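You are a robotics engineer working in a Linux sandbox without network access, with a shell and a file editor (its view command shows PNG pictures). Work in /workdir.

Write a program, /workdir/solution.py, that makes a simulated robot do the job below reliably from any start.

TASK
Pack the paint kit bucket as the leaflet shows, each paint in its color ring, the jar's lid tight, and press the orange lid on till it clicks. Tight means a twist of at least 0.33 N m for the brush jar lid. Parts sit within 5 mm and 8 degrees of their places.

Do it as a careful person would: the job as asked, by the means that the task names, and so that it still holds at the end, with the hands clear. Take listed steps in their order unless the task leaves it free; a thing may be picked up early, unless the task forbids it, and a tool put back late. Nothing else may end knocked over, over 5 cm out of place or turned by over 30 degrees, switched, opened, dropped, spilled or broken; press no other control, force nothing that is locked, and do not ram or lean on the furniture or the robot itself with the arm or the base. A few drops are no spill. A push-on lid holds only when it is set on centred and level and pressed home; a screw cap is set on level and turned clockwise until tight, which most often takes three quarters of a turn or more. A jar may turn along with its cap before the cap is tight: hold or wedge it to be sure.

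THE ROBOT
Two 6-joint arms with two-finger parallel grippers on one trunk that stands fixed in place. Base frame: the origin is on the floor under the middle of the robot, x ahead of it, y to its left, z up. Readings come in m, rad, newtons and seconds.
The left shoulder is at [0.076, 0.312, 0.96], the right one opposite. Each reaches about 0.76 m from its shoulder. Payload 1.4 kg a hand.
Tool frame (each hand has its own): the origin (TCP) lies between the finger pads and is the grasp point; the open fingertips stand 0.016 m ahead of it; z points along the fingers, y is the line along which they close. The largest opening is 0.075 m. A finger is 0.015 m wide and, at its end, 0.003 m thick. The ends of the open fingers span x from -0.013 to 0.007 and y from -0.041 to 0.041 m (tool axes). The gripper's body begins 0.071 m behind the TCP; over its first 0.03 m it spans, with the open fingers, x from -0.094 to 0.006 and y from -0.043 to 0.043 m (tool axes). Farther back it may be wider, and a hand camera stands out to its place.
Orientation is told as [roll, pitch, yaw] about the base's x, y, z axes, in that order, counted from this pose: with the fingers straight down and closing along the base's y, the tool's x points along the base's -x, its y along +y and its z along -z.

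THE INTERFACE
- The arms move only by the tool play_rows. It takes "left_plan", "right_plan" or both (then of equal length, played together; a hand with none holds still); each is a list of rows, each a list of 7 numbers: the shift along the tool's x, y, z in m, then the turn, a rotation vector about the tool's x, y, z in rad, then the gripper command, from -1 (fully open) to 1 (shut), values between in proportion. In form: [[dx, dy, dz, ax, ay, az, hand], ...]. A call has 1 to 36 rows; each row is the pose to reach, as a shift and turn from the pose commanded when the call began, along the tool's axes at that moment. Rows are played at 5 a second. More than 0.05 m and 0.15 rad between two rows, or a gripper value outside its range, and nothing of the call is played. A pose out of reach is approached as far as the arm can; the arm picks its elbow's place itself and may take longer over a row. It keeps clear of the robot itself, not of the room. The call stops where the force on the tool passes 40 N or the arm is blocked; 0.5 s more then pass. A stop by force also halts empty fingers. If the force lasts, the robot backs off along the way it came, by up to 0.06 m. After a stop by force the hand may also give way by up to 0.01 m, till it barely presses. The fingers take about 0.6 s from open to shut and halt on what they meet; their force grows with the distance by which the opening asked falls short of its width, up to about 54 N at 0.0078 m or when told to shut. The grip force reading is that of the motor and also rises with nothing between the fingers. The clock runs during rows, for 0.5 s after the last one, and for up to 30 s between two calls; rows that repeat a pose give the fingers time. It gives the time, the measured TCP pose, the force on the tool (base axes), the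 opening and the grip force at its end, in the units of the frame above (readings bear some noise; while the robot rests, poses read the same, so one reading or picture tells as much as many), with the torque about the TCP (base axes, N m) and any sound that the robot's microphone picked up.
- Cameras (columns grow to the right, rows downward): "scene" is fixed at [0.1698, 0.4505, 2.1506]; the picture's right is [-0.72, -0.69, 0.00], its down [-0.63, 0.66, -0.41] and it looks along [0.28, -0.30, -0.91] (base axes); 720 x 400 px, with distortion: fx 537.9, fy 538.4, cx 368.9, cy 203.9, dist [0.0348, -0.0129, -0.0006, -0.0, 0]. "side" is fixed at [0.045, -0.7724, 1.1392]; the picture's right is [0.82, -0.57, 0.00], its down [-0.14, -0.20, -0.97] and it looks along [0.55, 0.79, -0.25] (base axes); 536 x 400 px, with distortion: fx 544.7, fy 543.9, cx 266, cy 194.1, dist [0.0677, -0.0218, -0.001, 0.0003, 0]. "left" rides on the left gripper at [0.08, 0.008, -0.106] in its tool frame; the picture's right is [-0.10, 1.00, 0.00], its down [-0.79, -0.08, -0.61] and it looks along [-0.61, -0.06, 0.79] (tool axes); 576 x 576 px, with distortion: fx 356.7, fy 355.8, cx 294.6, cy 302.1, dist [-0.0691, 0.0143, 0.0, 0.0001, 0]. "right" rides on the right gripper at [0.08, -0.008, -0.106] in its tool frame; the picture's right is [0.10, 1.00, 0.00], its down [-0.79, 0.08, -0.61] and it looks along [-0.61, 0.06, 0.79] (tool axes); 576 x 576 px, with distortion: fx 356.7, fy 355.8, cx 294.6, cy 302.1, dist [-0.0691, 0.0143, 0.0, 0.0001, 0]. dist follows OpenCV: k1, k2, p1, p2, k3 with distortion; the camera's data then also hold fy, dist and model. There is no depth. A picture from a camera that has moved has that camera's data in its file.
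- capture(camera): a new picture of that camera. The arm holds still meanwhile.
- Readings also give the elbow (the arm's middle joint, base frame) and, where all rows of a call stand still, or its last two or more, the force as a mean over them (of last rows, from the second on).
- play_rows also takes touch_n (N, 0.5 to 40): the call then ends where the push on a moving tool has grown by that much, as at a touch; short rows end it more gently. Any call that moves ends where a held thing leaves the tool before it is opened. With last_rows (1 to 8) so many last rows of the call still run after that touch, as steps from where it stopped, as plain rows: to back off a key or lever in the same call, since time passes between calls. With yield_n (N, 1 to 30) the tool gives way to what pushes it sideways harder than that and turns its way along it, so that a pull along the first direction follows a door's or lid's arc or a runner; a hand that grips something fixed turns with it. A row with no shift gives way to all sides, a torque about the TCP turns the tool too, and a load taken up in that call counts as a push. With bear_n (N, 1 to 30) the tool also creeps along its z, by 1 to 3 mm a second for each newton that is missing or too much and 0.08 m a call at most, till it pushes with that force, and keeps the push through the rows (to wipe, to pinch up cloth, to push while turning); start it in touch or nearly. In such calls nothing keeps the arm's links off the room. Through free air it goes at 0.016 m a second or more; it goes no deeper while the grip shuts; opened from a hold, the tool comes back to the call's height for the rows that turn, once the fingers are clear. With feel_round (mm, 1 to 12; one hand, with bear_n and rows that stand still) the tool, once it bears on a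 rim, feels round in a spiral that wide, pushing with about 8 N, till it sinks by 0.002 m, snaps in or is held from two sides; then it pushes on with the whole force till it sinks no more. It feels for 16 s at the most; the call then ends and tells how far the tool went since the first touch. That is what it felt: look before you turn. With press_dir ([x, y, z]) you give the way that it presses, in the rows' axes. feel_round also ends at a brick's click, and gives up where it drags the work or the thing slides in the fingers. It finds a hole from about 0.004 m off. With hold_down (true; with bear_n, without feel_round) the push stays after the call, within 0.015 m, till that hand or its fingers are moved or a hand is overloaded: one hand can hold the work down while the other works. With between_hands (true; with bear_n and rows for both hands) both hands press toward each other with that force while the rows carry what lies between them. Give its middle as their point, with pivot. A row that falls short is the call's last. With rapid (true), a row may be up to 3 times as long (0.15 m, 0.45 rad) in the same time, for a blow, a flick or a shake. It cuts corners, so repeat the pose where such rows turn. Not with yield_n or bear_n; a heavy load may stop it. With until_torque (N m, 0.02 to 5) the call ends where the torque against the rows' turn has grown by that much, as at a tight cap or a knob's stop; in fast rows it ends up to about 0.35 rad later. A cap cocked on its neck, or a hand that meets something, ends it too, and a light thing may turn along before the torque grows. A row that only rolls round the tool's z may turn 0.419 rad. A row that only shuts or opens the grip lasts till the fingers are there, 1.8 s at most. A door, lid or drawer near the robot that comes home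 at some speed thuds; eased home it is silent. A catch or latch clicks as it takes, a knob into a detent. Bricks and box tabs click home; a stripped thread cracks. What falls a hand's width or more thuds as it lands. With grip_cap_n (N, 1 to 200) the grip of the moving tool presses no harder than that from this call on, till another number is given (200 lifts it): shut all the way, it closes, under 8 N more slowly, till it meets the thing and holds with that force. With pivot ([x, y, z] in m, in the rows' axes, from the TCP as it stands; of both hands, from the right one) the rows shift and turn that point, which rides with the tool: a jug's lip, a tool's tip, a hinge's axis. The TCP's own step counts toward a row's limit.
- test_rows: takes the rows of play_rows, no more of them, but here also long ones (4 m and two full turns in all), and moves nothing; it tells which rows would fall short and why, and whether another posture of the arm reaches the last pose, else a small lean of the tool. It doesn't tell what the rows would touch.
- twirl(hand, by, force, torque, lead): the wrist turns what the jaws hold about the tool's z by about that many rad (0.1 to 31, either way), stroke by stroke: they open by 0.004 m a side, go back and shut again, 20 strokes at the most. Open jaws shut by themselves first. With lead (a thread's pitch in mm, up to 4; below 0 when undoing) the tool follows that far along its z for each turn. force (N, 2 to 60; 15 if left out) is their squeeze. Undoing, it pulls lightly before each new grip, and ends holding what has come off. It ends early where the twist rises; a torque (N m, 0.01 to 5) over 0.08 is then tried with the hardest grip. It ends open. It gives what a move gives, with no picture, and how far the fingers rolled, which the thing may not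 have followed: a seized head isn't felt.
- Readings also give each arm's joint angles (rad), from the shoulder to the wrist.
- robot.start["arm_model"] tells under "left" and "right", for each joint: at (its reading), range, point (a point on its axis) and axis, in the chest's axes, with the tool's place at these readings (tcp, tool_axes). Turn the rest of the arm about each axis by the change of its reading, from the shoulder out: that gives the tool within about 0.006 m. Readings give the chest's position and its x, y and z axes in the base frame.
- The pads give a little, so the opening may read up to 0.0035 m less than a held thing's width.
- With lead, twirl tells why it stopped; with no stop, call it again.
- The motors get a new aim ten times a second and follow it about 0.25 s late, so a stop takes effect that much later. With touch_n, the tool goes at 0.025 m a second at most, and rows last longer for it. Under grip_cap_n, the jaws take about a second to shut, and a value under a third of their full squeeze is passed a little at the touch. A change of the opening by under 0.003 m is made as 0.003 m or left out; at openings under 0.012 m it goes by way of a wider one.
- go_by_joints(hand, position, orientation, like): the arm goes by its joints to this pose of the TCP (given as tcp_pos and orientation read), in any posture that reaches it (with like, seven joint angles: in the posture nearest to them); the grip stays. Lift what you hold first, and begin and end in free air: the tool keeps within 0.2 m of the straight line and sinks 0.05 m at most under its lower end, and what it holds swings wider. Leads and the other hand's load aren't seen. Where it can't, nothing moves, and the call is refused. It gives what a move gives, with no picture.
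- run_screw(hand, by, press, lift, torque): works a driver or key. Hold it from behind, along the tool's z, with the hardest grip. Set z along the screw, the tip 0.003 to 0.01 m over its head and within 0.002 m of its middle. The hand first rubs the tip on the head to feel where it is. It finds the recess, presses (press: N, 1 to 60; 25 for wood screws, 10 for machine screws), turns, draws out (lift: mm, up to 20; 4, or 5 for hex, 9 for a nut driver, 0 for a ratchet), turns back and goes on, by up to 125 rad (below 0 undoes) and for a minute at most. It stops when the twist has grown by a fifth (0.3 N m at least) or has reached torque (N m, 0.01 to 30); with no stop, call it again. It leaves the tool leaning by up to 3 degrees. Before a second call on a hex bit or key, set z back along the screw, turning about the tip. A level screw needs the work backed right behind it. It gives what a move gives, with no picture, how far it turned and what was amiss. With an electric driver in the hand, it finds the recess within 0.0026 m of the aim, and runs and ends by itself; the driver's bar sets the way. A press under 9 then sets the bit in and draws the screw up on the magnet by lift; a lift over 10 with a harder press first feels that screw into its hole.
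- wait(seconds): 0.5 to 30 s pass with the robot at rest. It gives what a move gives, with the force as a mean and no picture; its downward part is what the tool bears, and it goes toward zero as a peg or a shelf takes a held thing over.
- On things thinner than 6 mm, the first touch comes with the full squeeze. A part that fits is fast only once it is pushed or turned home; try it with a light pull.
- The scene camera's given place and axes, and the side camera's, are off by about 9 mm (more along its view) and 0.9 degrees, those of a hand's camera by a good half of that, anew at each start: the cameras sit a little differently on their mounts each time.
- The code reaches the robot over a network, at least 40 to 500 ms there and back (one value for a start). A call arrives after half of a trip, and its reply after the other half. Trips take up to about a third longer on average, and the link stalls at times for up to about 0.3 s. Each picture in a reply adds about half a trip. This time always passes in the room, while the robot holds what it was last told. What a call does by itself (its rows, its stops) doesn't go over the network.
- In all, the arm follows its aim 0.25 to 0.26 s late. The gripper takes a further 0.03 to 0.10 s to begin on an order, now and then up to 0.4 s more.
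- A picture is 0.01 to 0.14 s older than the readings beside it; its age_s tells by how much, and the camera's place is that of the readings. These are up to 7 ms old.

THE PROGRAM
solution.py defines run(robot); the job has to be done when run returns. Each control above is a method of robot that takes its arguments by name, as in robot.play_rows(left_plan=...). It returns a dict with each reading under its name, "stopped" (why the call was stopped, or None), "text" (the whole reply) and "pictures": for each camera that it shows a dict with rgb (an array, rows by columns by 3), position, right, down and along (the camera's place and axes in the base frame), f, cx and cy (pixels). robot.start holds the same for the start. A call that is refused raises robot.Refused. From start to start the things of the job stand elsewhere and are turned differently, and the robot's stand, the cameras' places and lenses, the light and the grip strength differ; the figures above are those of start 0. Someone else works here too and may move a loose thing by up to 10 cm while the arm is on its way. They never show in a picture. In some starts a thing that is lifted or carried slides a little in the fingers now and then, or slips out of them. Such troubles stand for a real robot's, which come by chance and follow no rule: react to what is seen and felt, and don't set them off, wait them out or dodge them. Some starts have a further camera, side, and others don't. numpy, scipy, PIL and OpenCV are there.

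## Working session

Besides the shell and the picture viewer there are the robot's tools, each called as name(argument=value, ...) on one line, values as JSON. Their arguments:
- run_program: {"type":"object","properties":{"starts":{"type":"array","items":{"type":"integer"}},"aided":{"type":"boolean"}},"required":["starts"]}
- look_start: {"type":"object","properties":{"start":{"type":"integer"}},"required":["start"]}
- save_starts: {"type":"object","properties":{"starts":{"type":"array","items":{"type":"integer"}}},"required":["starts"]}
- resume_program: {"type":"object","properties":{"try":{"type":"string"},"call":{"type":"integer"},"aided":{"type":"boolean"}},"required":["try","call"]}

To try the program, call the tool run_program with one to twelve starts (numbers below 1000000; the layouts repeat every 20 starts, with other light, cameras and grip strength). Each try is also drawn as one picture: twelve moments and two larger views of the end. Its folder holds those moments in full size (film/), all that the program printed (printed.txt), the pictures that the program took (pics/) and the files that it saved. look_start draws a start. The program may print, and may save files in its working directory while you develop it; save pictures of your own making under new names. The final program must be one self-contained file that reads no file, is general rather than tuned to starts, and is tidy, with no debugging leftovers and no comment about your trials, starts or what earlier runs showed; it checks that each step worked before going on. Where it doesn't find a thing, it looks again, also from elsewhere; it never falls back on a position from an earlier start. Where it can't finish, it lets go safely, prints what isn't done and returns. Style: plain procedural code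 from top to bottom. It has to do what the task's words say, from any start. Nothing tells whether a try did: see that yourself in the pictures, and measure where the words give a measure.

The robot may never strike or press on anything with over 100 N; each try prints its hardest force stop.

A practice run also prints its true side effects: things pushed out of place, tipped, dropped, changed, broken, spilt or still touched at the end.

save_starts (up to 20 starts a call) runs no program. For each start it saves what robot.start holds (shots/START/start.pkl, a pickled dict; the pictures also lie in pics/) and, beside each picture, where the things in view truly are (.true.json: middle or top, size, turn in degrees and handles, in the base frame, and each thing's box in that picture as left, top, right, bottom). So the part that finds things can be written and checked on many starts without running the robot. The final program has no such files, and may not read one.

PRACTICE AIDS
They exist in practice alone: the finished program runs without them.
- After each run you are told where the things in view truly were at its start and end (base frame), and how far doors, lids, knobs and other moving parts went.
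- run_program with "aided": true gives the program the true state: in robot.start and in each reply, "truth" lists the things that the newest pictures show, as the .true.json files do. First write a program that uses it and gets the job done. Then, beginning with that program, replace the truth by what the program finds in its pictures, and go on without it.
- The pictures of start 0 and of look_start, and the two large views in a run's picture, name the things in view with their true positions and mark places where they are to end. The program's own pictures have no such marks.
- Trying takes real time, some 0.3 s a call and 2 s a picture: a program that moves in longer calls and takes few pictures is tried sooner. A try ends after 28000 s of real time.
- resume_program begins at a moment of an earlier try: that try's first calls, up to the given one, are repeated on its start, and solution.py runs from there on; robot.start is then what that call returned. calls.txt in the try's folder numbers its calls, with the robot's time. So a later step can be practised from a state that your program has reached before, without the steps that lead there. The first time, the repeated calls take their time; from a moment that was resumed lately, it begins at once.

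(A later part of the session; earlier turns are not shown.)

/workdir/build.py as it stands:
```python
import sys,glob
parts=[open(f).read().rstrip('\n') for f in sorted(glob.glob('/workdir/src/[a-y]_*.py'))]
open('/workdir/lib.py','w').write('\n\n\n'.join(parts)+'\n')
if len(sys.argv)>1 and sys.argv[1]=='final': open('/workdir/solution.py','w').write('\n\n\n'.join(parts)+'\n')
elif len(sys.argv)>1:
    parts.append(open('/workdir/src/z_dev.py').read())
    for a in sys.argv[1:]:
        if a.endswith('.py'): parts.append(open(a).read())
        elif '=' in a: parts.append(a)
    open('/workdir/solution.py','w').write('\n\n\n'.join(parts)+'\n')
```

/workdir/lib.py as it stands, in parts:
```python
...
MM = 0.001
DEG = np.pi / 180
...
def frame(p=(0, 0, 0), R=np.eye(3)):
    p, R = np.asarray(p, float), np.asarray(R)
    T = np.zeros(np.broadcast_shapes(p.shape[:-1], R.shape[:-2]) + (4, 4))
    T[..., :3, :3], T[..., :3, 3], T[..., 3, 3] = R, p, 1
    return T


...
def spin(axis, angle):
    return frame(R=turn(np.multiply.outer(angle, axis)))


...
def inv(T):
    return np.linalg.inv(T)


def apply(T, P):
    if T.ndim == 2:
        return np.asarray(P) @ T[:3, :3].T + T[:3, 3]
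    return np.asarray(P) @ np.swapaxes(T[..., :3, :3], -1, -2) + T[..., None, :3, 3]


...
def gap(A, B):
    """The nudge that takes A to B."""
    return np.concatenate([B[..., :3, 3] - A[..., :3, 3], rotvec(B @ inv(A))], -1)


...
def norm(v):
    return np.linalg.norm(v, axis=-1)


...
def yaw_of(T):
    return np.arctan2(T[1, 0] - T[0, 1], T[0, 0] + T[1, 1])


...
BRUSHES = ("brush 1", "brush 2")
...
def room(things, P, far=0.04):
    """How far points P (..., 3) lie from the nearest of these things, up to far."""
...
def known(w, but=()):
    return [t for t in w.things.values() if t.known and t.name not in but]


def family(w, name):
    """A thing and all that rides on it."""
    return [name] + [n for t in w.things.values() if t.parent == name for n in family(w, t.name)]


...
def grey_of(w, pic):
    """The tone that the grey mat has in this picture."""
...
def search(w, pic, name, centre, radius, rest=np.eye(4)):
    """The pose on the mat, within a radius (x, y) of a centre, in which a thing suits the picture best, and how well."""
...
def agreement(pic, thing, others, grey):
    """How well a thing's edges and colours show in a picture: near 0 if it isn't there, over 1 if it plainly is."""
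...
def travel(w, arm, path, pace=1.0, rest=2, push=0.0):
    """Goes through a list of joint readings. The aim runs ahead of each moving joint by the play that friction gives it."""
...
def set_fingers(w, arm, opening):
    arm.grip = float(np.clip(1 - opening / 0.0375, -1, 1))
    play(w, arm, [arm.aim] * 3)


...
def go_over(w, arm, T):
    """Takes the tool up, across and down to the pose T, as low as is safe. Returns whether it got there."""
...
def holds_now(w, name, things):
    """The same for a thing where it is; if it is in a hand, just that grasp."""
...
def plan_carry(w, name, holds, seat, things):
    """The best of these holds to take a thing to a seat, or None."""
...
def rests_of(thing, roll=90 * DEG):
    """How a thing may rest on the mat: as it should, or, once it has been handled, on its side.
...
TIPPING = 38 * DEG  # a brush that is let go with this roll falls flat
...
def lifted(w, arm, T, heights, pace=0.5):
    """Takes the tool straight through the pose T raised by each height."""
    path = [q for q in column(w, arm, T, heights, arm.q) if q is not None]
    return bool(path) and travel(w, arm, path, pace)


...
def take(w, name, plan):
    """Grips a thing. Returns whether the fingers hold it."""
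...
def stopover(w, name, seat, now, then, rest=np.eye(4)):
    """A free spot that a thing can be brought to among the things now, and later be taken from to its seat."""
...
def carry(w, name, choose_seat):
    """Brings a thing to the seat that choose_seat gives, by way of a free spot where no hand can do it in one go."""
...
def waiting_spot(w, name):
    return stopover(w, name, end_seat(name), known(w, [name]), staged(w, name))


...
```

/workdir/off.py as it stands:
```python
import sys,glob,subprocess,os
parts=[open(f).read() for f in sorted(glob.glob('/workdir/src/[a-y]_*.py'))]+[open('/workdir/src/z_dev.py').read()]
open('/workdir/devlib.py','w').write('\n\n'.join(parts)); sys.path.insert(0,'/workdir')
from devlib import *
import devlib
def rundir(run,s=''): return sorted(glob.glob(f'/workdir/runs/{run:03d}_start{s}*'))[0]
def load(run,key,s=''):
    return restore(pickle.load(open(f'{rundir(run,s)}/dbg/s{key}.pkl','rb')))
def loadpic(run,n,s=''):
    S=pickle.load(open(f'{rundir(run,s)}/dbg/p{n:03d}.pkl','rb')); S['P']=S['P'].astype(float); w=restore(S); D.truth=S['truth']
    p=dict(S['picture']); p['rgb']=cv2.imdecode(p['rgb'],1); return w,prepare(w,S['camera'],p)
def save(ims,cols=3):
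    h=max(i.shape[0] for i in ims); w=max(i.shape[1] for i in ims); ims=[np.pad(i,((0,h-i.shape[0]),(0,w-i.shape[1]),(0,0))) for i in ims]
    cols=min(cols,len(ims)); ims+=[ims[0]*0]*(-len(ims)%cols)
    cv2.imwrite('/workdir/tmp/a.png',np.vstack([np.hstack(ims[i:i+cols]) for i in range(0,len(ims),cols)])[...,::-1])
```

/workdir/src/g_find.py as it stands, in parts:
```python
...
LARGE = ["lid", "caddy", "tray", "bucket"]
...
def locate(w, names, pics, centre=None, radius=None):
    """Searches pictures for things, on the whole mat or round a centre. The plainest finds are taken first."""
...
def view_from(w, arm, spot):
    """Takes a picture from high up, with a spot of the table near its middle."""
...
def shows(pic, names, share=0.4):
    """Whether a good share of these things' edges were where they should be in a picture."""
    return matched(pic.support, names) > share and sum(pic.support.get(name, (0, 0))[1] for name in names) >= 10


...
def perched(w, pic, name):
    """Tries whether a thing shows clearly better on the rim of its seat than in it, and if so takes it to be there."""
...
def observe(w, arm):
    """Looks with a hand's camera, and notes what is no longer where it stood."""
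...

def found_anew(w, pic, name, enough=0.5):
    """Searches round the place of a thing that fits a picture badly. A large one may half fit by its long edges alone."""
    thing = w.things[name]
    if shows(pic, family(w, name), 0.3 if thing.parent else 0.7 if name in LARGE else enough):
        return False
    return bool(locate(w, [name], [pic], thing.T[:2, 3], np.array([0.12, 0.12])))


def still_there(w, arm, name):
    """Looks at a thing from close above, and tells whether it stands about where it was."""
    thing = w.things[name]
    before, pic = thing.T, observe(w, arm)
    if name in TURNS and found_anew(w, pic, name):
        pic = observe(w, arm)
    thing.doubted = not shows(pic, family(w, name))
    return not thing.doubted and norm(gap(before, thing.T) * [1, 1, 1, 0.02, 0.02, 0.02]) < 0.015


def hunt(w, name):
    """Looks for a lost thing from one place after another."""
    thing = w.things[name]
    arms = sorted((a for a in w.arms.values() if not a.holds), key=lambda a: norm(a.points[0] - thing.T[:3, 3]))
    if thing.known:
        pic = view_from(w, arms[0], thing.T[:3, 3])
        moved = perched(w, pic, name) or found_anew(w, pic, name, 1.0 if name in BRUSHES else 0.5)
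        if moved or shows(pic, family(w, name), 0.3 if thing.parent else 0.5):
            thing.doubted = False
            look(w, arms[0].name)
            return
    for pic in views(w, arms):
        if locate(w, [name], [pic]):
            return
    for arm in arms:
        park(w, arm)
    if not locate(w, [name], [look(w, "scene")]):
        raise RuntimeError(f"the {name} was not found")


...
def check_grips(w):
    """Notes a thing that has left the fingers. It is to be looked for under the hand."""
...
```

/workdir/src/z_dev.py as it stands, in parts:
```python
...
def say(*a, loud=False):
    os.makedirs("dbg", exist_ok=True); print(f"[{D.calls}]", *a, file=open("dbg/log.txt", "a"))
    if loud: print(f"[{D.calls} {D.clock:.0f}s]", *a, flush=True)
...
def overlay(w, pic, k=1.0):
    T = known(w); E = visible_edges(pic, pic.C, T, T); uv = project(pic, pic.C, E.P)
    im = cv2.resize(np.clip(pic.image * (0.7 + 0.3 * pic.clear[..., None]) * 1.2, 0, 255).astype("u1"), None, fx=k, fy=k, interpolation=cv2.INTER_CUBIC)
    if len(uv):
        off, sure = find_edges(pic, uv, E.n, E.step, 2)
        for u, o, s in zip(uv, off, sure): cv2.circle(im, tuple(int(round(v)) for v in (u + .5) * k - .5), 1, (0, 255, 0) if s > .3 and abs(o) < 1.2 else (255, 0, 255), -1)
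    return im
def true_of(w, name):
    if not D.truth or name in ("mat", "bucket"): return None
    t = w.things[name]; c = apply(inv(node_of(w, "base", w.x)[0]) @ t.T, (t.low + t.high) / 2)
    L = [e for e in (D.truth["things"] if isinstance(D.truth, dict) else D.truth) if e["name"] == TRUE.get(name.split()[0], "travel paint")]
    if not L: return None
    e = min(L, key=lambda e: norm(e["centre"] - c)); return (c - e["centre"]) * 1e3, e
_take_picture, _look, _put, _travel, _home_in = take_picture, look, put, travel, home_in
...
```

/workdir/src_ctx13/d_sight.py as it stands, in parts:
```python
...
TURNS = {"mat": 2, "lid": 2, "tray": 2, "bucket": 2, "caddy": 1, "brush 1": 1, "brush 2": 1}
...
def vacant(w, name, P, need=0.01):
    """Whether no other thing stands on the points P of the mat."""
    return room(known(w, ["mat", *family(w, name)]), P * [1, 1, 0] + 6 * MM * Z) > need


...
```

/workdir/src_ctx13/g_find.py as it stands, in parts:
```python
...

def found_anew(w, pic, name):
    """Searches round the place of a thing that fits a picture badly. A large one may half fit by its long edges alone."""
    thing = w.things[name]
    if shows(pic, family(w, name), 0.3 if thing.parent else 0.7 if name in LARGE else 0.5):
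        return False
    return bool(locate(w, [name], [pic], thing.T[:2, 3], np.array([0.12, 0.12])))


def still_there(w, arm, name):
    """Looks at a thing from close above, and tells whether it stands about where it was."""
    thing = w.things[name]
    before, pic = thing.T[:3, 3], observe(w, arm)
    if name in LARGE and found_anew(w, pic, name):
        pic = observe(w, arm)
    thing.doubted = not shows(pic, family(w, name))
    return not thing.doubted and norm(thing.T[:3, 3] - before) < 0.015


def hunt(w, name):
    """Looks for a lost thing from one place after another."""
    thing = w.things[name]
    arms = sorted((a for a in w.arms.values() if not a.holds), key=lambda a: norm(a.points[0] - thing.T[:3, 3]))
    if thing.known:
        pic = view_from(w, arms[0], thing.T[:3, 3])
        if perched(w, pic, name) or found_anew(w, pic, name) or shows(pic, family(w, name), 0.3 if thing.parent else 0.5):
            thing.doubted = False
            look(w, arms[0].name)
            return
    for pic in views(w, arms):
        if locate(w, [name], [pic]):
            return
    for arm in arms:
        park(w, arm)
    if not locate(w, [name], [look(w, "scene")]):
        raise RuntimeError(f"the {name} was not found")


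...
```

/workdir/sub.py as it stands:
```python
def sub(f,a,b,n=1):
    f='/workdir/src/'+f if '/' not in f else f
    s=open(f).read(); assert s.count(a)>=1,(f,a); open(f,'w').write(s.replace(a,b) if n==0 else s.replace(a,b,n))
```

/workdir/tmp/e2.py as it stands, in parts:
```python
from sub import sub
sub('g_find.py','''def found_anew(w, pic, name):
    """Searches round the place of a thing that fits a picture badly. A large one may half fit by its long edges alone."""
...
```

```bash
cd /workdir; ./sm 53 | cut -c1-900 | sed -e "s/{'name.*//"; grep -h "NOTE true" runs/053_*/dbg/log.txt; tail -12 runs/053_start46/dbg/log.txt | cut -c1-200
```

```text
#### /workdir/runs/053_start45

0 brush 1 [11] R8/90 ->(460 -430) v 
1 brush 2 [32] R21/91 ->(418 -323) v R30/88 NOTE went True NOTE INJECT 0 NOTE LOST brush 2 at [ 397.1 -327.2   98.9] hunt brush 2 NOTE found_anew brush 2 by [ 10.2   0.9 -12. ] R0/-89 ->(417 -324) v NOTE done [ 417.5 -322.4   -0. ] 

#### /workdir/runs/053_start46

1 brush 2 [47] R8/91 ->(420 -320) v R30/-88 NOTE went True NOTE INJECT 0 NOTE LOST brush 2 at [ 404.5 -319.1   93.4] hunt brush 2 NOTE found_anew brush 2 by [-32.4  -5.8  -9. ] R0/93 ->(420 -321) v NOTE done [ 421.9 -323.8   -0. ] 
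AssertionError
#### /workdir/runs/053_start48

0 brush 1 [10] R8/89 ->(450 -431) v 
1 brush 2 [31] R21/90 ->(409 -262) v R30/88 NOTE went True NOTE INJECT 0 NOTE LOST brush 2 at [ 391.7 -266.2   93.4] hunt brush 2 NOTE found_anew brush 2 by [-44.6  -5.7 -21. ] R0/-86 ->(408 -322) v NOTE done [ 406.  -321.3    0. ] 

[122] NOTE true [0.412, -0.321, 0.757] 0
[185] NOTE true [0.415, -0.326, 0.757] 0
[116] NOTE true [0.414, -0.328, 0.757] 180
[116] NOTE true [0.41, -0.32, 0.757] 180
[174] NOTE true [0.415, -0.238, 0.757] 180
[119]   look 33 r all 0.83 low:brush 20.4/24 | brush 2 0.38/24 err [-107.   100.9   -9.6] tilt 90.0/180
[119] take -> False
[119] Traceback (most recent call last):
  File "solution.py", line 2211, in run
    if AFTER: AFTER(w)
              ~~~~~^^^
  File "solution.py", line 2231, in AFTER
    assert take(w, name, Record(arm=arm, tool=hold.tools[i], width=hold.widths[i], opening=hold.openings[i], merit=1))
           ~~~~^^^^^^^^^^^^^^^^^^^^^^^^^^^^^^^^^^^^^^^^^^^^^^^^^^^^^^^^^^^^^^^^^^^^^^^^^^^^^^^^^^^^^^^^^^^^^^^^^^^^^^^
AssertionError

[119] END real 353
```

```bash
cd /workdir; for s in 45 46 48; do echo == $s; awk '/INJECT 0/,0' runs/053_start$s/dbg/log.txt | grep -E "look|NOTE|take|lower|shut" | sed -e "s/{'name.*//" | cut -c1-130 | head -44; done
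```

```text
== 45
[90] NOTE INJECT 0
[90] NOTE LOST brush 2 at [ 397.1 -327.2   98.9]
[93]   look 22 r all 0.81 low: | brush 2 0.71/93 err [ 5.  -1.3  1.1] tilt 90.0/0
[93] NOTE found_anew brush 2 by [ 10.2   0.9 -12. ]
[94]   look 23 r all 0.82 low: | brush 2 0.70/92 err [ 6.7 -1.1 -2.8] tilt 0.0/0
[94] take brush 2 at [ 411.2 -323.9    0. ] right merit 5.4 lean 0 bearing -89
[96]   look 24 r all 0.86 low: | brush 2 0.79/89 err [ 6.8 -1.1 -2.9] tilt 0.0/0
[100]   look 25 r all 0.84 low: | brush 2 0.72/80 err [ 6.9 -1.1 -2.8] tilt 0.0/0
[104]   look 26 r all 0.84 low: | brush 2 0.79/79 err [ 7.  -1.1 -2.7] tilt 0.0/0
[107]   shut 14.8
[107] take -> True
[110]   look 27 r all 0.91 low: | brush 2 0.93/50 err [ 7.4 -1.1 -2. ] tilt 0.8/0
[114]   look 28 r all 0.87 low: | brush 2 0.85/54 err [ 7.1 -0.6 -3.1] tilt 1.6/2
[115]   lower True from [-1.   1.4 -2.4] to [-0.2  1.4  0.4] q2 1.91 drop 0 Fz 1.5->2.9
[119]   look 29 r all 0.83 low: | brush 2 0.85/91 err [ 7.2 -1.5 -2.7] tilt 0.0/0
[119] NOTE done [ 417.5 -322.4   -0. ] 
[122]   look 30 r all 0.84 low: | brush 2 0.84/97 err [ 7.3 -1.4 -2.6] tilt 0.0/0
[122] NOTE true [0.412, -0.321, 0.757] 0
[122] take brush 2 at [ 417.6 -322.3    0. ] right merit 1.0 lean 8 bearing -90
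[124]   look 31 r all 0.82 low: | brush 2 0.70/91 err [ 7.2 -1.4 -2.7] tilt 0.0/0
[127]   look 32 r all 0.80 low: | brush 2 0.62/89 err [ 7.3 -1.4 -2.6] tilt 0.0/0
[132]   shut 14.8
[132] take -> True
[136] NOTE went True
[139]   shut 0.0
[139] NOTE INJECT 1
[139] NOTE LOST brush 2 at [ 441.1 -474.1   63.2]
[142]   look 33 r all 0.84 low: | brush 2 0.76/79 err [ 9.9 -4.7 -9.6] tilt 0.0/13
[142] NOTE found_anew brush 2 by [-0.3  0.2 -9. ]
[143]   look 34 r all 0.81 low: | brush 2 0.68/72 err [ 15.1  -5.6 -18.6] tilt 0.0/13
[143] take brush 2 at [ 447.2 -475.6   -9. ] right merit 5.5 lean 0 bearing 83
[145]   look 35 r all 0.72 low: | brush 2 0.52/55 err [  6.7   0.5 -18.6] tilt 0.0/13
[148]   look 36 r all 0.48 low:caddy0.3/22 | brush 2 0.42/54 err [  6.7   0.5 -18.6] tilt 0.0/13
[153]   shut 22.4
[155] take -> False
[155] take brush 2 at [ 438.8 -469.5   -9. ] right merit 5.5 lean 0 bearing -90
[157]   look 37 r all 0.64 low: | brush 2 0.64/62 err [  5.9  -9.6 -16.3] tilt 8.9/13
[162]   look 38 r all 0.61 low:caddy0.3/23 | brush 2 0.60/65 err [  5.4  -7.1 -12.2] tilt 9.9/13
[165]   shut 14.8
[165] take -> True
[168]   look 39 r all 0.86 low: | brush 2 0.60/37 err [  7.3  -6.6 -10.7] tilt 0.7/3
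[168] NOTE slid brush 2 by [-0.7  5.1 11.4]
[169]   look 40 r all 0.89 low: | brush 2 0.97/46 err [ 6.5 -0.8 -1.8] tilt 3.1/3
[172]   look 41 r all 0.88 low: | brush 2 0.94/49 err [ 6.7 -0.9 -2.7] tilt 0.6/2
== 46
[84] NOTE INJECT 0
[84] NOTE LOST brush 2 at [ 404.5 -319.1   93.4]
[87]   look 23 r all 0.80 low:brush 20.0/67 | brush 2 0.02/67 err [36.5  6.6  4.1] tilt 0.0/180
[87] NOTE found_anew brush 2 by [-32.4  -5.8  -9. ]
[88]   look 24 r all 0.86 low: | brush 2 0.95/86 err [ 8.4  1.7 -4.8] tilt 0.0/180
[88] take brush 2 at [ 376.3 -324.    -9. ] right merit 5.3 lean 0 bearing 93
[90]   look 25 r all 0.85 low: | brush 2 0.85/74 err [ 8.3  1.8 -4.9] tilt 0.0/180
[94]   look 26 r all 0.78 low: | brush 2 0.79/61 err [ 8.3  1.7 -4.9] tilt 0.0/180
[99]   shut 14.6
[99] take -> True
[102]   look 27 r all 0.87 low: | brush 2 0.88/36 err [ 9.7  3.8 -4.1] tilt 1.8/179
[106]   look 28 r all 0.78 low: | brush 2 0.60/47 err [ 9.1  4.1 -4.6] tilt 1.3/178
[108]   look 29 r all 0.79 low: | brush 2 0.55/47 err [ 8.8  3.6 -4.9] tilt 2.1/178
[109]   lower True from [ 0.7 -1.2  1.2] to [ 1.8 -1.3  1.2] q2 1.88 drop 0 Fz 0.9->4.4
[113]   look 30 r all 0.80 low: | brush 2 0.55/88 err [ 9.   2.7 -5.1] tilt 0.0/180
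[113] NOTE done [ 421.9 -323.8   -0. ] 
[116]   look 31 r all 0.87 low: | brush 2 0.88/95 err [ 9.1  2.6 -5. ] tilt 0.0/180
[116] NOTE true [0.414, -0.328, 0.757] 180
[116] take brush 2 at [ 421.9 -323.9    0. ] right merit 1.0 lean 8 bearing 90
[118]   look 32 r all 0.79 low: | brush 2 0.47/103 err [ 9.   2.5 -5. ] tilt 0.0/180
[118] NOTE found_anew brush 2 by [-116.3   91.6    3. ]
[119]   look 33 r all 0.83 low:brush 20.4/24 | brush 2 0.38/24 err [-107.   100.9   -9.6] tilt 90.0/180
[119] take -> False
    assert take(w, name, Record(arm=arm, tool=hold.tools[i], width=hold.widths[i], opening=hold.openings[i], merit=1))
== 48
[88] NOTE INJECT 0
[88] NOTE LOST brush 2 at [ 391.7 -266.2   93.4]
[91]   look 22 r all 0.79 low:brush 20.0/95 | brush 2 0.04/95 err [47.5  3.  11.7] tilt 90.0/180
[91] NOTE found_anew brush 2 by [-44.6  -5.7 -21. ]
[92]   look 23 r all 0.89 low: | brush 2 0.98/94 err [-1.1 -0.6 -1.2] tilt 0.0/180
[92] take brush 2 at [ 351.1 -270.1   -9. ] right merit 5.4 lean 0 bearing -86
[94]   look 24 r all 0.87 low: | brush 2 0.92/70 err [-1.2 -0.7 -1.1] tilt 0.0/180
[98]   look 25 r all 0.80 low: | brush 2 0.88/61 err [-1.2 -0.7 -1.1] tilt 0.0/180
[102]   shut 14.7
[102] take -> True
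[105]   look 26 r all 0.88 low: | brush 2 0.89/50 err [-1.1 -1.2 -1.5] tilt 0.7/180
[108]   look 27 r all 0.88 low: | brush 2 0.83/54 err [-1.6 -1.8 -1.3] tilt 1.1/178
[109]   lower True from [-3.   1.  -3.9] to [-2.8  1.2 -0. ] q2 1.97 drop 0 Fz 1.5->3.2
[113]   look 28 r all 0.84 low: | brush 2 0.86/90 err [-2.  -1.9 -1.4] tilt 0.0/180
[113] NOTE done [ 406.  -321.3    0. ] 
[116]   look 29 r all 0.85 low: | brush 2 0.74/98 err [-1.9 -1.8 -1.3] tilt 0.0/180
[116] NOTE true [0.41, -0.32, 0.757] 180
[116] take brush 2 at [ 406.1 -321.2    0. ] right merit 1.0 lean 8 bearing -90
[118]   look 30 r all 0.82 low: | brush 2 0.79/88 err [-1.8 -1.8 -1.3] tilt 0.0/180
[121]   look 31 r all 0.77 low: | brush 2 0.69/88 err [-1.8 -1.7 -1.3] tilt 0.0/180
[125]   look 32 r all 0.78 low: | brush 2 0.71/89 err [-1.8 -1.7 -1.2] tilt 0.0/180
[130]   shut 14.7
[130] take -> True
[134] NOTE went True
[137]   shut 0.0
[137] NOTE INJECT 1
[137] NOTE LOST brush 2 at [ 440.5 -474.9   62.1]
[140]   look 33 r all 0.86 low: | brush 2 0.75/84 err [ 0.6 -5.4 -7.4] tilt 0.0/168
[140] NOTE found_anew brush 2 by [-0.5  1.2 -9. ]
[141]   look 34 r all 0.85 low: | brush 2 0.78/76 err [  5.3  -7.  -16.4] tilt 0.0/168
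[141] take brush 2 at [ 449.3 -480.5   -9. ] right merit 5.4 lean 0 bearing -97
[143]   look 35 r all 0.73 low: | brush 2 0.76/56 err [ -4.5  -2.3 -16.5] tilt 0.0/168
[146]   look 36 r all 0.71 low: | brush 2 0.67/49 err [ -4.7  -2.8 -16.7] tilt 0.0/168
[150]   look 37 r all 0.74 low: | brush 2 0.71/53 err [ -4.7  -2.7 -16.6] tilt 0.0/168
[154]   look 38 r all 0.71 low: | brush 2 0.66/50 err [ -4.7  -2.7 -16.6] tilt 0.0/168
[157]   shut 14.3
[157] take -> True
[160]   look 39 r all 0.82 low: | brush 2 0.56/50 err [ -1.1  -1.7 -16. ] tilt 1.7/168
[164]   look 40 r all 0.75 low: | brush 2 0.41/48 err [ -1.4  -1.9 -15.1] tilt 1.3/170
[166]   look 41 r all 0.72 low: | brush 2 0.50/54 err [ -2.1  -1.9 -14.9] tilt 2.1/170
[167]   lower True from [ 0.8 -0.8  1.2] to [ 1.6 -0.4  1.5] q2 1.97 drop 0 Fz 0.5->4.9
[171]   look 42 r all 0.83 low: | brush 2 0.71/91 err [-1.3 -1.3 -1.1] tilt 0.0/180
[171] NOTE done [ 411.7 -238.3    0. ] 
[174]   look 43 r all 0.87 low: | brush 2 0.85/94 err [-1.2 -1.5 -1. ] tilt 0.0/180
```

```bash
cd /workdir; cat > tmp/c3.py <<'E'
from off import *
w,pic=loadpic(53,32,'46'); name='brush 2'; devlib.take_picture=lambda w,c:pic; pic=devlib._look(w,pic.camera); t=w.things[name]
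ims=[overlay(w,pic)]; print(agreement(pic,t,known(w,[name]),grey_of(w,pic)))
c=t.T[:2,3].copy()
for r in rests_of(t):
  for rad in (.12,.02):
    s,T=search(w,pic,name,c,np.array([rad,rad]),r); print(s,T[:3,3]*1e3,yaw_of(T)/DEG); t.T=T; 
    if rad>.1: ims.append(overlay(w,pic))
save(ims)
E
./r tmp/c3.py
```

```text
0.7228566800940477
0.5933940427722759 [ 420.8 -323.2   -0. ] -0.5032182881815389
0.6451414851967043 [ 421.1 -323.2    0. ] -0.6333035963282159
0.696087634253053 [ 305.3 -232.2   12. ] 106.31292728060771
0.257821732911337 [ 412.2 -323.5   12. ] 3.3423990880181482
```

View /workdir/tmp/a.png

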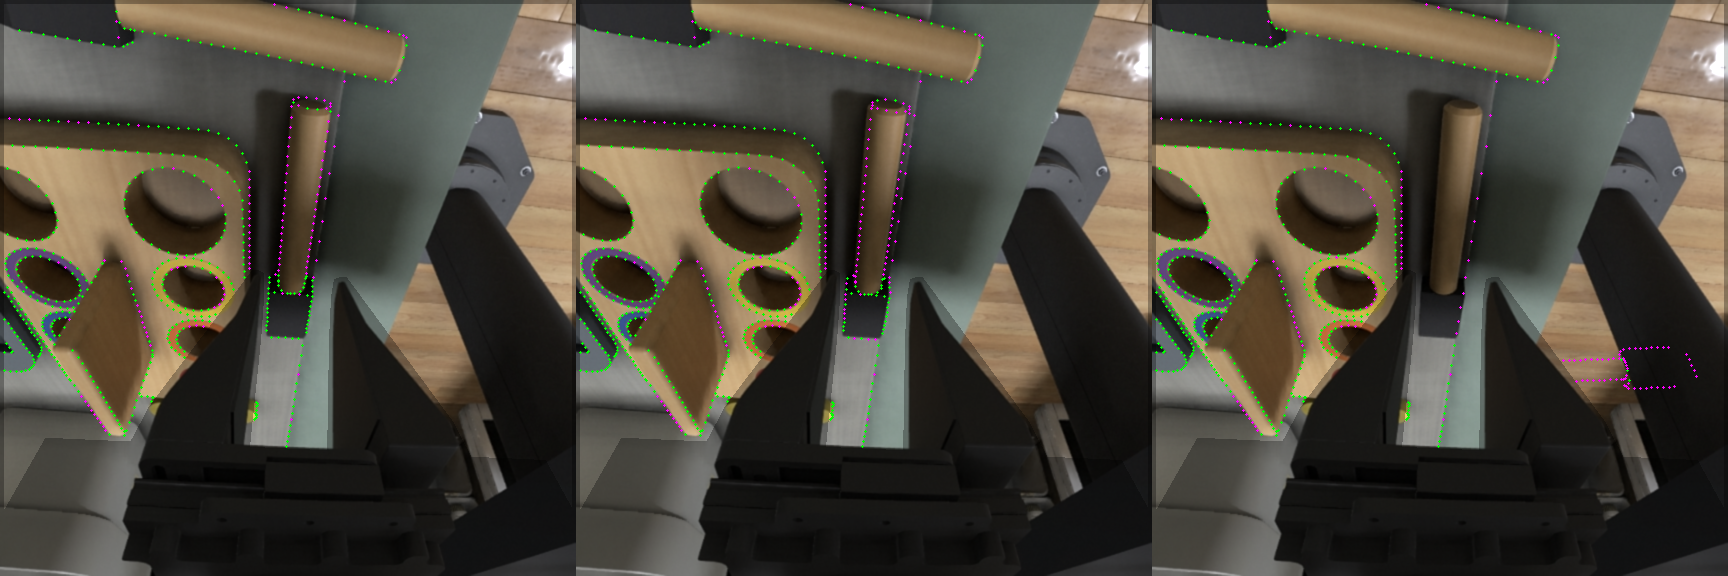

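```bash
cd /workdir; cat > tmp/e3.py <<'E'
from sub import sub
sub('g_find.py','''def found_anew(w, pic, name, enough=0.5):''','''def found_anew(w, pic, name):''')
sub('g_find.py','''0.7 if name in LARGE else enough''','''0.7 if name in LARGE else 0.5''')
sub('g_find.py','''    if name in TURNS and found_anew(w, pic, name):''','''    if name in LARGE and found_anew(w, pic, name):''')
sub('g_find.py','''    before, pic = thing.T, observe(w, arm)''','''    before, pic = thing.T[:3, 3], observe(w, arm)''')
sub('g_find.py','''norm(gap(before, thing.T) * [1, 1, 1, 0.02, 0.02, 0.02]) < 0.015''','''norm(thing.T[:3, 3] - before) < 0.015''')
sub('g_find.py','''        moved = perched(w, pic, name) or found_anew(w, pic, name, 1.0 if name in BRUSHES else 0.5)
        if moved or shows(pic, family(w, name), 0.3 if thing.parent else 0.5):
            thing.doubted = False
''','''        if perched(w, pic, name) or found_anew(w, pic, name) or shows(pic, family(w, name), 0.3 if thing.parent else 0.5):
            if name in BRUSHES and thing.parent is None:
                locate(w, [name], [pic], thing.T[:2, 3], np.array([0.02, 0.02]))  # it half fits whichever side is up
            thing.doubted = False
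''')
sub('d_sight.py','''    """Whether no other thing stands on the points P of the mat."""
    return room(known(w, ["mat", *family(w, name)]), P * [1, 1, 0] + 6 * MM * Z) > need''','''    """Whether the points P lie on or near the mat, and no other thing stands on them."""
    mat = w.things["mat"]
    near = (np.abs(apply(inv(mat.T), P)[..., :2]) < mat.high[:2] + 0.06).all(-1) | (not mat.known)
    return near & (room(known(w, ["mat", *family(w, name)]), P * [1, 1, 0] + 6 * MM * Z) > need)''')
E
./r tmp/e3.py
cat > tmp/a4.py <<'E'
def AFTER(w):
    name = 'brush 2'
    for roll in (84, 92):
        things = known(w, [name]); hold = [h for h in holds_now(w, name, things) if h.arm.name == 'right'][0]; arm = hold.arm
        s = np.arcsin(np.clip(-hold.grasps[:, 0, 2], -1, 1))
        i = (hold.merit - hold.against * .3 - 6 * np.abs(s + .48)).argmax()
        assert take(w, name, Record(arm=arm, tool=hold.tools[i], width=hold.widths[i], opening=hold.openings[i], merit=1))
        t = w.things[name]; grasp = inv(t.T) @ arm.T; say("NOTE slant", s[i])
        T = frame([.48, -.04, .026]) @ spin(Z, np.pi * (t.T[0, 0] > 0)) @ spin(Y, roll * DEG) @ frame(-8 * MM * Z)
        T = T if (T @ grasp)[0, 2] > 0 else frame(T[:3, 3]) @ spin(Z, np.pi) @ frame(R=T[:3, :3])
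        T = frame([-.045, 0, 0]) @ T
        lifted(w, arm, arm.T, [.03, .06]); say("NOTE went", go_over(w, arm, T @ grasp)); set_fingers(w, arm, .03); set_fingers(w, arm, .045); lifted(w, arm, frame([-.02, 0, 0]) @ arm.T, [.03, .06]); set_fingers(w, arm, 0)
        say("NOTE INJECT", roll); check_grips(w)
        carry(w, name, waiting_spot); say("NOTE done", t.T[:3, 3] * 1e3)
        view_from(w, arm, t.T[:3, 3]); say("NOTE true", true_of(w, name)[1]['centre'], true_of(w, name)[1]['tilt'])
E
cat > tmp/c4.py <<'E'
from off import *
import time
w,pic=loadpic(52,18,'46'); name='brush 2'; devlib.take_picture=lambda w,c:pic; pic=devlib._look(w,pic.camera); t=w.things[name]
print(devlib.locate(w,[name],[pic],t.T[:2,3],np.array([.02,.02])),t.T[2,2]); devlib._look(w,pic.camera); print(true_of(w,name)[0])
things=known(w,[name]); holds=holds_now(w,name,things); t0=time.time()
seat=goal=waiting_spot(w,name); plan=plan_carry(w,name,holds,goal,things); print(plan and plan.merit, goal.local[:3,3])
for rest in rests_of(t,TIPPING):
    if not plan:
        seat=stopover(w,name,seat,things,things,rest); plan=plan_carry(w,name,holds,seat,things); print(seat.local[:3,3]*1e3,seat.local[2,2],plan and (plan.merit,plan.tool[:3,2]),time.time()-t0)
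E
./r tmp/c4.py
```

```text
['brush 2'] 2.2174030051104722e-16
[ 6.8  4.2 -5.9]
None [ 0.4 -0.2  0. ]
[418.7 -30.9   0. ] 1.0 None 3.5544774532318115
[413.8 -30.6   5.7] 0.7869308122558819 (np.float64(3.6318338435007087), array([-0.3, -0.5, -0.8])) 5.373955011367798
```

```bash
cd /workdir; python build.py dev VERB=1 STOP=2 tmp/a4.py
```

```text
(no output)
```

run_program(starts=[45,48], aided=true)

```text
start 45: the program ran to its end; ended at 506 s after 194 calls; force stops 0; side effects: none; picture: runs/054_start45/film.png
truly, at the start (base frame, m): paint caddy middle [0.505, -0.29, 0.791], turned -90.0 degrees; travel paint middle [0.455, 0.253, 0.79], turned -16.0 degrees; travel paint middle [0.525, 0.385, 0.79], turned 95.0 degrees; travel paint middle [0.455, 0.385, 0.79], turned -90.0 degrees; travel paint middle [0.525, 0.253, 0.79], turned 169.0 degrees; travel paint middle [0.455, 0.187, 0.79], turned 21.0 degrees; travel paint middle [0.455, 0.319, 0.79], turned -53.0 degrees; varnish bottle middle [0.525, 0.319, 0.79], turned -10.0 degrees; brush jar middle [0.525, 0.187, 0.787], turned -90.0 degrees; brush tray middle [0.68, -0.295, 0.766], turned -90.0 degrees; short foam brush middle [0.445, -0.01, 0.757], turned -90.0 degrees; sponge dauber middle [0.45, -0.14, 0.764], turned -90.0 degrees; short foam brush middle [0.5, -0.01, 0.757], turned -90.0 degrees; sponge dauber middle [0.515, -0.14, 0.764], turned -90.0 degrees; brush jar lid middle [0.455, 0.13, 0.757], turned -90.0 degrees; paint kit lid middle [0.665, 0.285, 0.768], turned -90.0 degrees
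truly, at the end (base frame, m): paint caddy middle [0.512, -0.29, 0.791], turned -88.0 degrees; travel paint middle [0.455, 0.253, 0.79], turned -16.0 degrees; travel paint middle [0.525, 0.385, 0.79], turned 95.0 degrees; travel paint middle [0.455, 0.385, 0.79], turned -90.0 degrees; travel paint middle [0.525, 0.253, 0.79], turned 169.0 degrees; travel paint middle [0.455, 0.187, 0.79], turned 21.0 degrees; travel paint middle [0.455, 0.319, 0.79], turned -53.0 degrees; varnish bottle middle [0.525, 0.319, 0.79], turned -10.0 degrees; brush jar middle [0.525, 0.187, 0.787], turned -90.0 degrees; brush tray middle [0.681, -0.295, 0.766], turned -90.0 degrees; short foam brush middle [0.46, -0.43, 0.757], turned -180.0 degrees; sponge dauber middle [0.451, -0.14, 0.764], turned -90.0 degrees; short foam brush middle [0.416, -0.325, 0.757], turned -89.0 degrees; sponge dauber middle [0.516, -0.14, 0.764], turned -90.0 degrees; brush jar lid middle [0.455, 0.13, 0.757], turned -90.0 degrees; paint kit lid middle [0.665, 0.285, 0.768], turned -90.0 degrees
[194 506s] END real 481

start 48: the program ran to its end; ended at 414 s after 175 calls; force stops 0; side effects: none; picture: runs/054_start48/film.png
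truly, at the start (base frame, m): paint caddy middle [0.505, -0.29, 0.791], turned -90.0 degrees; travel paint middle [0.455, 0.253, 0.79], turned -16.0 degrees; travel paint middle [0.525, 0.385, 0.79], turned 95.0 degrees; travel paint middle [0.455, 0.385, 0.79], turned -90.0 degrees; travel paint middle [0.525, 0.253, 0.79], turned 169.0 degrees; travel paint middle [0.455, 0.187, 0.79], turned 21.0 degrees; travel paint middle [0.455, 0.319, 0.79], turned -53.0 degrees; varnish bottle middle [0.525, 0.319, 0.79], turned -10.0 degrees; brush jar middle [0.525, 0.187, 0.787], turned -90.0 degrees; brush tray middle [0.68, -0.295, 0.766], turned -90.0 degrees; short foam brush middle [0.445, -0.01, 0.757], turned -90.0 degrees; sponge dauber middle [0.45, -0.14, 0.764], turned -90.0 degrees; short foam brush middle [0.5, -0.01, 0.757], turned -90.0 degrees; sponge dauber middle [0.515, -0.14, 0.764], turned -90.0 degrees; brush jar lid middle [0.455, 0.13, 0.757], turned -90.0 degrees; paint kit lid middle [0.665, 0.285, 0.768], turned -90.0 degrees
truly, at the end (base frame, m): paint caddy middle [0.508, -0.29, 0.791], turned -90.0 degrees; travel paint middle [0.455, 0.253, 0.79], turned -16.0 degrees; travel paint middle [0.525, 0.385, 0.79], turned 95.0 degrees; travel paint middle [0.455, 0.385, 0.79], turned -90.0 degrees; travel paint middle [0.525, 0.253, 0.79], turned 169.0 degrees; travel paint middle [0.455, 0.187, 0.79], turned 21.0 degrees; travel paint middle [0.455, 0.319, 0.79], turned -53.0 degrees; varnish bottle middle [0.525, 0.319, 0.79], turned -10.0 degrees; brush jar middle [0.525, 0.187, 0.787], turned -90.0 degrees; brush tray middle [0.68, -0.295, 0.766], turned -90.0 degrees; short foam brush middle [0.416, -0.253, 0.757], turned -89.0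 degrees; sponge dauber middle [0.45, -0.14, 0.764], turned -90.0 degrees; short foam brush middle [0.454, -0.428, 0.757], turned -179.0 degrees; sponge dauber middle [0.515, -0.14, 0.764], turned -90.0 degrees; brush jar lid middle [0.455, 0.13, 0.757], turned -90.0 degrees; paint kit lid middle [0.665, 0.285, 0.768], turned -90.0 degrees
[175 414s] END real 415
```

```bash
cd /workdir; for s in 45 48; do echo == $s; awk '/NOTE slant/,0' runs/054_start$s/dbg/log.txt | grep -E "look|NOTE|take|lower|shut|set |!" | sed -e "s/{'name.*//" | cut -c1-120 | head -60; done
```

```text
== 45
[86] NOTE slant -0.48063151593463393
[91] NOTE went True
[95]   shut 0.0
[95] NOTE INJECT 84
[95] NOTE LOST brush 2 at [426.9 -41.2  84.2]
[98]   look 23 r all 0.85 low:brush 20.3/82 | brush 2 0.34/82 err [ 4.2 -1.5  1.2] tilt 90.0/0
[98] NOTE found_anew brush 2 by [ -5.7   2.4 -12. ]
[99]   look 24 r all 0.88 low: | brush 2 0.77/88 err [ 6.6  1.  -3. ] tilt 0.0/0
[99] take brush 2 at [440.6 -34.7  -0. ] right merit 5.5 lean 0 bearing 85
[101]   look 25 r all 0.78 low: | brush 2 0.62/91 err [ 6.8  0.9 -2.5] tilt 0.0/0
[104]   look 26 r all 0.72 low: | brush 2 0.64/90 err [ 6.8  0.9 -2.5] tilt 0.0/0
[106]   shut 14.8
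[106] take -> True
[106] set brush 2 w 14.8 on None [ 415.4 -323.1    0. ]
[110]   look 27 r all 0.89 low: | brush 2 0.83/46 err [ 6.4 -0.1 -3.3] tilt 0.4/1
[113]   look 28 r all 0.86 low: | brush 2 0.85/53 err [ 5.4 -0.  -4.2] tilt 1.1/2
[114]   lower True from [-3.   1.4 -2.7] to [-2.5  1.4  0.2] q2 1.91 drop 0 Fz 1.3->2.1
[118]   look 29 r all 0.83 low: | brush 2 0.74/91 err [ 5.3 -0.2 -3.5] tilt 0.0/0
[118] NOTE done [ 413.  -321.7   -0. ]
[121]   look 30 r all 0.85 low: | brush 2 0.72/97 err [ 5.5 -0.3 -3.2] tilt 0.0/0
[121] NOTE true [0.41, -0.322, 0.757] 0
[121] take brush 2 at [ 413.2 -321.7    0. ] right merit 1.0 lean 29 bearing 92
[123]   look 31 r all 0.80 low: | brush 2 0.62/84 err [ 5.7 -0.3 -3.1] tilt 0.0/0
[127]   look 32 r all 0.71 low: | brush 2 0.56/75 err [ 5.7 -0.3 -3.1] tilt 0.0/0
[132]   shut 14.4
[132] take -> True
[132] NOTE slant -0.4835247069947405
[133] NOTE went False
[137]   shut 0.0
[137] NOTE INJECT 92
[137] NOTE LOST brush 2 at [ 394.2 -321.4  127.1]
[140]   look 33 r all 0.83 low: | brush 2 0.62/96 err [ 8.  -0.1 -7.1] tilt 0.0/90
[141]   look 34 r all 0.83 low: | brush 2 0.75/99 err [ 4.9 -0.2 -3.1] tilt 90.0/90
[141] take brush 2 at [ 406.3 -325.    12. ] right merit 2.2 lean 21 bearing 95
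[144]   look 35 r all 0.68 low: | brush 2 0.60/63 err [ 4.9  0.1 -2.9] tilt 90.0/90
[147]   look 36 r all 0.73 low: | brush 2 0.73/83 err [ 4.9  0.2 -2.9] tilt 90.0/90
[152]   shut 14.4
[152] take -> True
[152] set brush 2 w 14.4 on None [412.  -35.3   5.7]
[156]   look 37 r all 0.81 low: | brush 2 0.80/45 err [ 7.3  2.2 -2.3] tilt 38.0/38
[160]   look 38 r all 0.72 low: | brush 2 0.80/45 err [ 7.   2.6 -2.2] tilt 37.7/38
[162]   lower True from [ 1.   0.  -1.7] to [4.7 0.8 1.3] q2 1.80 drop 0 Fz 0.9->5.4
[166]   look 39 r all 0.80 low: | brush 2 0.62/53 err [ 7.6  2.4 -2.6] tilt 0.0/0
[166] take brush 2 at [418.9 -35.2   0. ] right merit 5.6 lean 8 bearing 98
[168]   look 40 r all 0.72 low: | brush 2 0.62/104 err [ 7.1  2.4 -2.5] tilt 0.0/0
[172]   look 41 r all 0.72 low: | brush 2 0.66/97 err [ 7.   2.5 -2.4] tilt 0.0/0
[176]   look 42 r all 0.69 low: | brush 2 0.64/98 err [ 6.9  2.5 -2.4] tilt 0.0/0
[178]   shut 14.8
[178] take -> True
[178] set brush 2 w 14.8 on None [ 414.7 -323.6    0. ]
[181]   look 43 r all 0.86 low: | brush 2 0.85/37 err [ 2.1  1.2 -2. ] tilt 1.3/1
[184]   look 44 r all 0.68 low:brush 20.4/44 | brush 2 0.36/44 err [ 2.4  1.  -3. ] tilt 1.0/2
[186]   look 45 r all 0.67 low:brush 20.2/44 | brush 2 0.25/44 err [ 2.7  0.9 -2.4] tilt 1.6/2
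[187]   lower True from [0.1 0.  0.2] to [ 1.6 -0.1  0.1] q2 1.90 drop 0 Fz 0.5->5.2
[191]   look 46 r all 0.76 low: | brush 2 0.53/91 err [ 3.1 -0.5 -2.6] tilt 0.0/0
[191] NOTE done [ 416.5 -325.1    0. ]
[194]   look 47 r all 0.85 low: | brush 2 0.90/96 err [ 3.5 -0.3 -2.4] tilt 0.0/0
[194] NOTE true [0.416, -0.325, 0.757] 0
== 48
[70] NOTE slant -0.4835247069947405
[75] NOTE went True
[79]   shut 0.0
[79] NOTE INJECT 84
[79] NOTE LOST brush 2 at [428.1 -36.4  89.8]
[82]   look 21 r all 0.86 low:brush 20.4/85 | brush 2 0.38/85 err [-0.9 -1.8  2.5] tilt 90.0/0
[82] NOTE found_anew brush 2 by [ -5.6   1.9 -12. ]
[83]   look 22 r all 0.91 low: | brush 2 0.87/92 err [ 1.3 -0.2 -1.5] tilt 0.0/0
[83] take brush 2 at [440.7 -36.5  -0. ] right merit 5.4 lean 0 bearing 89
[85]   look 23 r all 0.73 low: | brush 2 0.58/91 err [ 1.2 -0.4 -1.3] tilt 0.0/0
[90]   look 24 r all 0.66 low: | brush 2 0.65/89 err [ 1.1 -0.4 -1.2] tilt 0.0/0
[92]   shut 14.7
[92] take -> True
[92] set brush 2 w 14.7 on None [ 408.8 -324.8    0. ]
[96]   look 25 r all 0.89 low: | brush 2 0.92/47 err [ 0.2 -0.9 -1. ] tilt 0.5/1
[99]   look 26 r all 0.88 low: | brush 2 0.85/53 err [-0.7 -1.8 -1.3] tilt 1.0/1
[100]   lower True from [-2.6 -0.3 -3.3] to [-2.3  0.5 -0.4] q2 1.97 drop 0 Fz 1.1->3.8
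[104]   look 27 r all 0.81 low: | brush 2 0.73/91 err [-0.5 -1.4 -1. ] tilt 0.0/0
[104] NOTE done [ 406.8 -324.2   -0. ]
[107]   look 28 r all 0.83 low: | brush 2 0.67/96 err [-0.5 -1.3 -0.9] tilt 0.0/0
[107] NOTE true [0.409, -0.323, 0.757] 0
[107] take brush 2 at [ 406.8 -324.3   -0. ] right merit 1.0 lean 29 bearing 92
[109]   look 29 r all 0.82 low: | brush 2 0.72/82 err [-0.4 -1.3 -0.8] tilt 0.0/0
[113]   look 30 r all 0.69 low: | brush 2 0.56/70 err [-0.3 -1.4 -0.7] tilt 0.0/0
[117]   shut 14.7
[117] take -> True
[117] NOTE slant -0.4835247069947405
[118] NOTE went False
[122]   shut 0.0
[122] NOTE INJECT 92
[122] NOTE LOST brush 2 at [ 389.2 -324.3  123.9]
[125]   look 31 r all 0.83 low: | brush 2 0.60/95 err [ 1.3 -1.1 -4.7] tilt 0.0/90
[126]   look 32 r all 0.84 low: | brush 2 0.82/98 err [-1.4 -1.3 -0.7] tilt 90.0/90
[126] take brush 2 at [ 402.7 -330.1   12. ] right merit 2.8 lean 21 bearing 92
[129]   look 33 r all 0.71 low: | brush 2 0.53/62 err [-1.7 -1.1 -0.3] tilt 90.0/90
[132]   look 34 r all 0.64 low: | brush 2 0.49/63 err [-0.  -1.1  0. ] tilt 90.0/90
[135]   look 35 r all 0.75 low: | brush 2 0.68/78 err [-0.1 -1.2  0.1] tilt 90.0/90
[137]   shut 14.7
[137] take -> True
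[137] set brush 2 w 14.7 on None [406.9 -36.7   5.7]
[141]   look 36 r all 0.79 low: | brush 2 0.81/43 err [1.2 0.5 1.3] tilt 38.3/38
[145]   look 37 r all 0.87 low: | brush 2 0.88/43 err [1.4 0.1 1. ] tilt 37.6/37
[146]   lower True from [-0.5 -1.3 -1.2] to [ 0.  -0.3  1.3] q2 1.80 drop 0 Fz 1.8->4.3
[150]   look 38 r all 0.82 low: | brush 2 0.86/51 err [ 0.9 -0.1  0.1] tilt 0.0/0
[150] take brush 2 at [410.9 -36.8   0. ] right merit 5.6 lean 8 bearing 98
[152]   look 39 r all 0.72 low: | brush 2 0.64/101 err [ 0.8 -0.2  0. ] tilt 0.0/0
[156]   look 40 r all 0.71 low: | brush 2 0.67/96 err [ 0.8 -0.1 -0. ] tilt 0.0/0
[158]   shut 14.7
[158] take -> True
[158] set brush 2 w 14.7 on None [ 409.1 -253.1    0. ]
[162]   look 41 r all 0.82 low: | brush 2 0.75/39 err [-0.4 -0.4  0.1] tilt 1.6/1
[166]   look 42 r all 0.68 low: | brush 2 0.51/43 err [-0.7 -0.5  0.3] tilt 1.6/3
[168]   lower True from [ 0.4  0.2 -0.6] to [3.6 0.9 1. ] q2 1.97 drop 0 Fz 1.1->6.0
[172]   look 43 r all 0.74 low: | brush 2 0.59/90 err [-1.1 -1.4 -0.1] tilt 0.0/0
[172] NOTE done [ 412.8 -253.9    0. ]
[175]   look 44 r all 0.89 low: | brush 2 0.82/99 err [-1.2 -1.3 -0.1] tilt 0.0/0
[175] NOTE true [0.416, -0.253, 0.757] 0
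```

```bash
cd /workdir; cat > tmp/a5.py <<'E'
FAILS = [1, 1]
_lower1 = lower
def lower(w, arm, seat):
    r = _lower1(w, arm, seat)
    if r and arm.holds == 'cap' and seat.parent == 'jar' and FAILS:
        travel(w, arm, [arm.q], push=6); FAILS.pop(); say("NOTE INJECT fail"); return False
    return r
E
python build.py dev VERB=1 STOP=17 "RESUME=('052_start50',16)" tmp/a5.py
```

```text
(no output)
```

resume_program(try="052_start50", call=216, aided=true)

```text
start 50: the program ran to its end; ended at 836 s after 186 calls; force stops 0; side effects: none; picture: runs/055_start50/film.png
truly, at the start (base frame, m): paint caddy middle [0.505, -0.29, 0.791], turned -90.0 degrees; travel paint middle [0.455, 0.253, 0.79], turned -16.0 degrees; travel paint middle [0.525, 0.385, 0.79], turned 95.0 degrees; travel paint middle [0.455, 0.385, 0.79], turned -90.0 degrees; travel paint middle [0.525, 0.253, 0.79], turned 169.0 degrees; travel paint middle [0.455, 0.187, 0.79], turned 21.0 degrees; travel paint middle [0.455, 0.319, 0.79], turned -53.0 degrees; varnish bottle middle [0.525, 0.319, 0.79], turned -10.0 degrees; brush jar middle [0.525, 0.187, 0.787], turned -90.0 degrees; brush tray middle [0.68, -0.295, 0.766], turned -90.0 degrees; short foam brush middle [0.445, -0.01, 0.757], turned -90.0 degrees; sponge dauber middle [0.45, -0.14, 0.764], turned -90.0 degrees; short foam brush middle [0.5, -0.01, 0.757], turned -90.0 degrees; sponge dauber middle [0.515, -0.14, 0.764], turned -90.0 degrees; brush jar lid middle [0.455, 0.13, 0.757], turned -90.0 degrees; paint kit lid middle [0.665, 0.285, 0.768], turned -90.0 degrees
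truly, at the end (base frame, m): paint caddy middle [0.445, -0.025, 0.795], turned -94.0 degrees; travel paint middle [0.455, 0.253, 0.79], turned -16.0 degrees; travel paint middle [0.525, 0.385, 0.79], turned 95.0 degrees; travel paint middle [0.455, 0.385, 0.79], turned -90.0 degrees; travel paint middle [0.525, 0.253, 0.79], turned 169.0 degrees; travel paint middle [0.455, 0.187, 0.79], turned 21.0 degrees; travel paint middle [0.455, 0.319, 0.79], turned -53.0 degrees; varnish bottle middle [0.525, 0.319, 0.79], turned -10.0 degrees; brush jar middle [0.405, -0.091, 0.795], turned -151.0 degrees; brush tray middle [0.68, -0.295, 0.766], turned -90.0 degrees; short foam brush middle [0.415, -0.326, 0.757], turned -89.0 degrees; sponge dauber middle [0.41, -0.231, 0.764], turned -87.0 degrees; short foam brush middle [0.453, -0.432, 0.757], turned -179.0 degrees; sponge dauber middle [0.413, -0.169, 0.764], turned 1.0 degrees; brush jar lid middle [0.405, -0.091, 0.828], turned -22.0 degrees; paint kit lid middle [0.665, 0.285, 0.768], turned -90.0 degrees
the jar's lid is tight: 0.60 N m
[402 835s] END real 635
```

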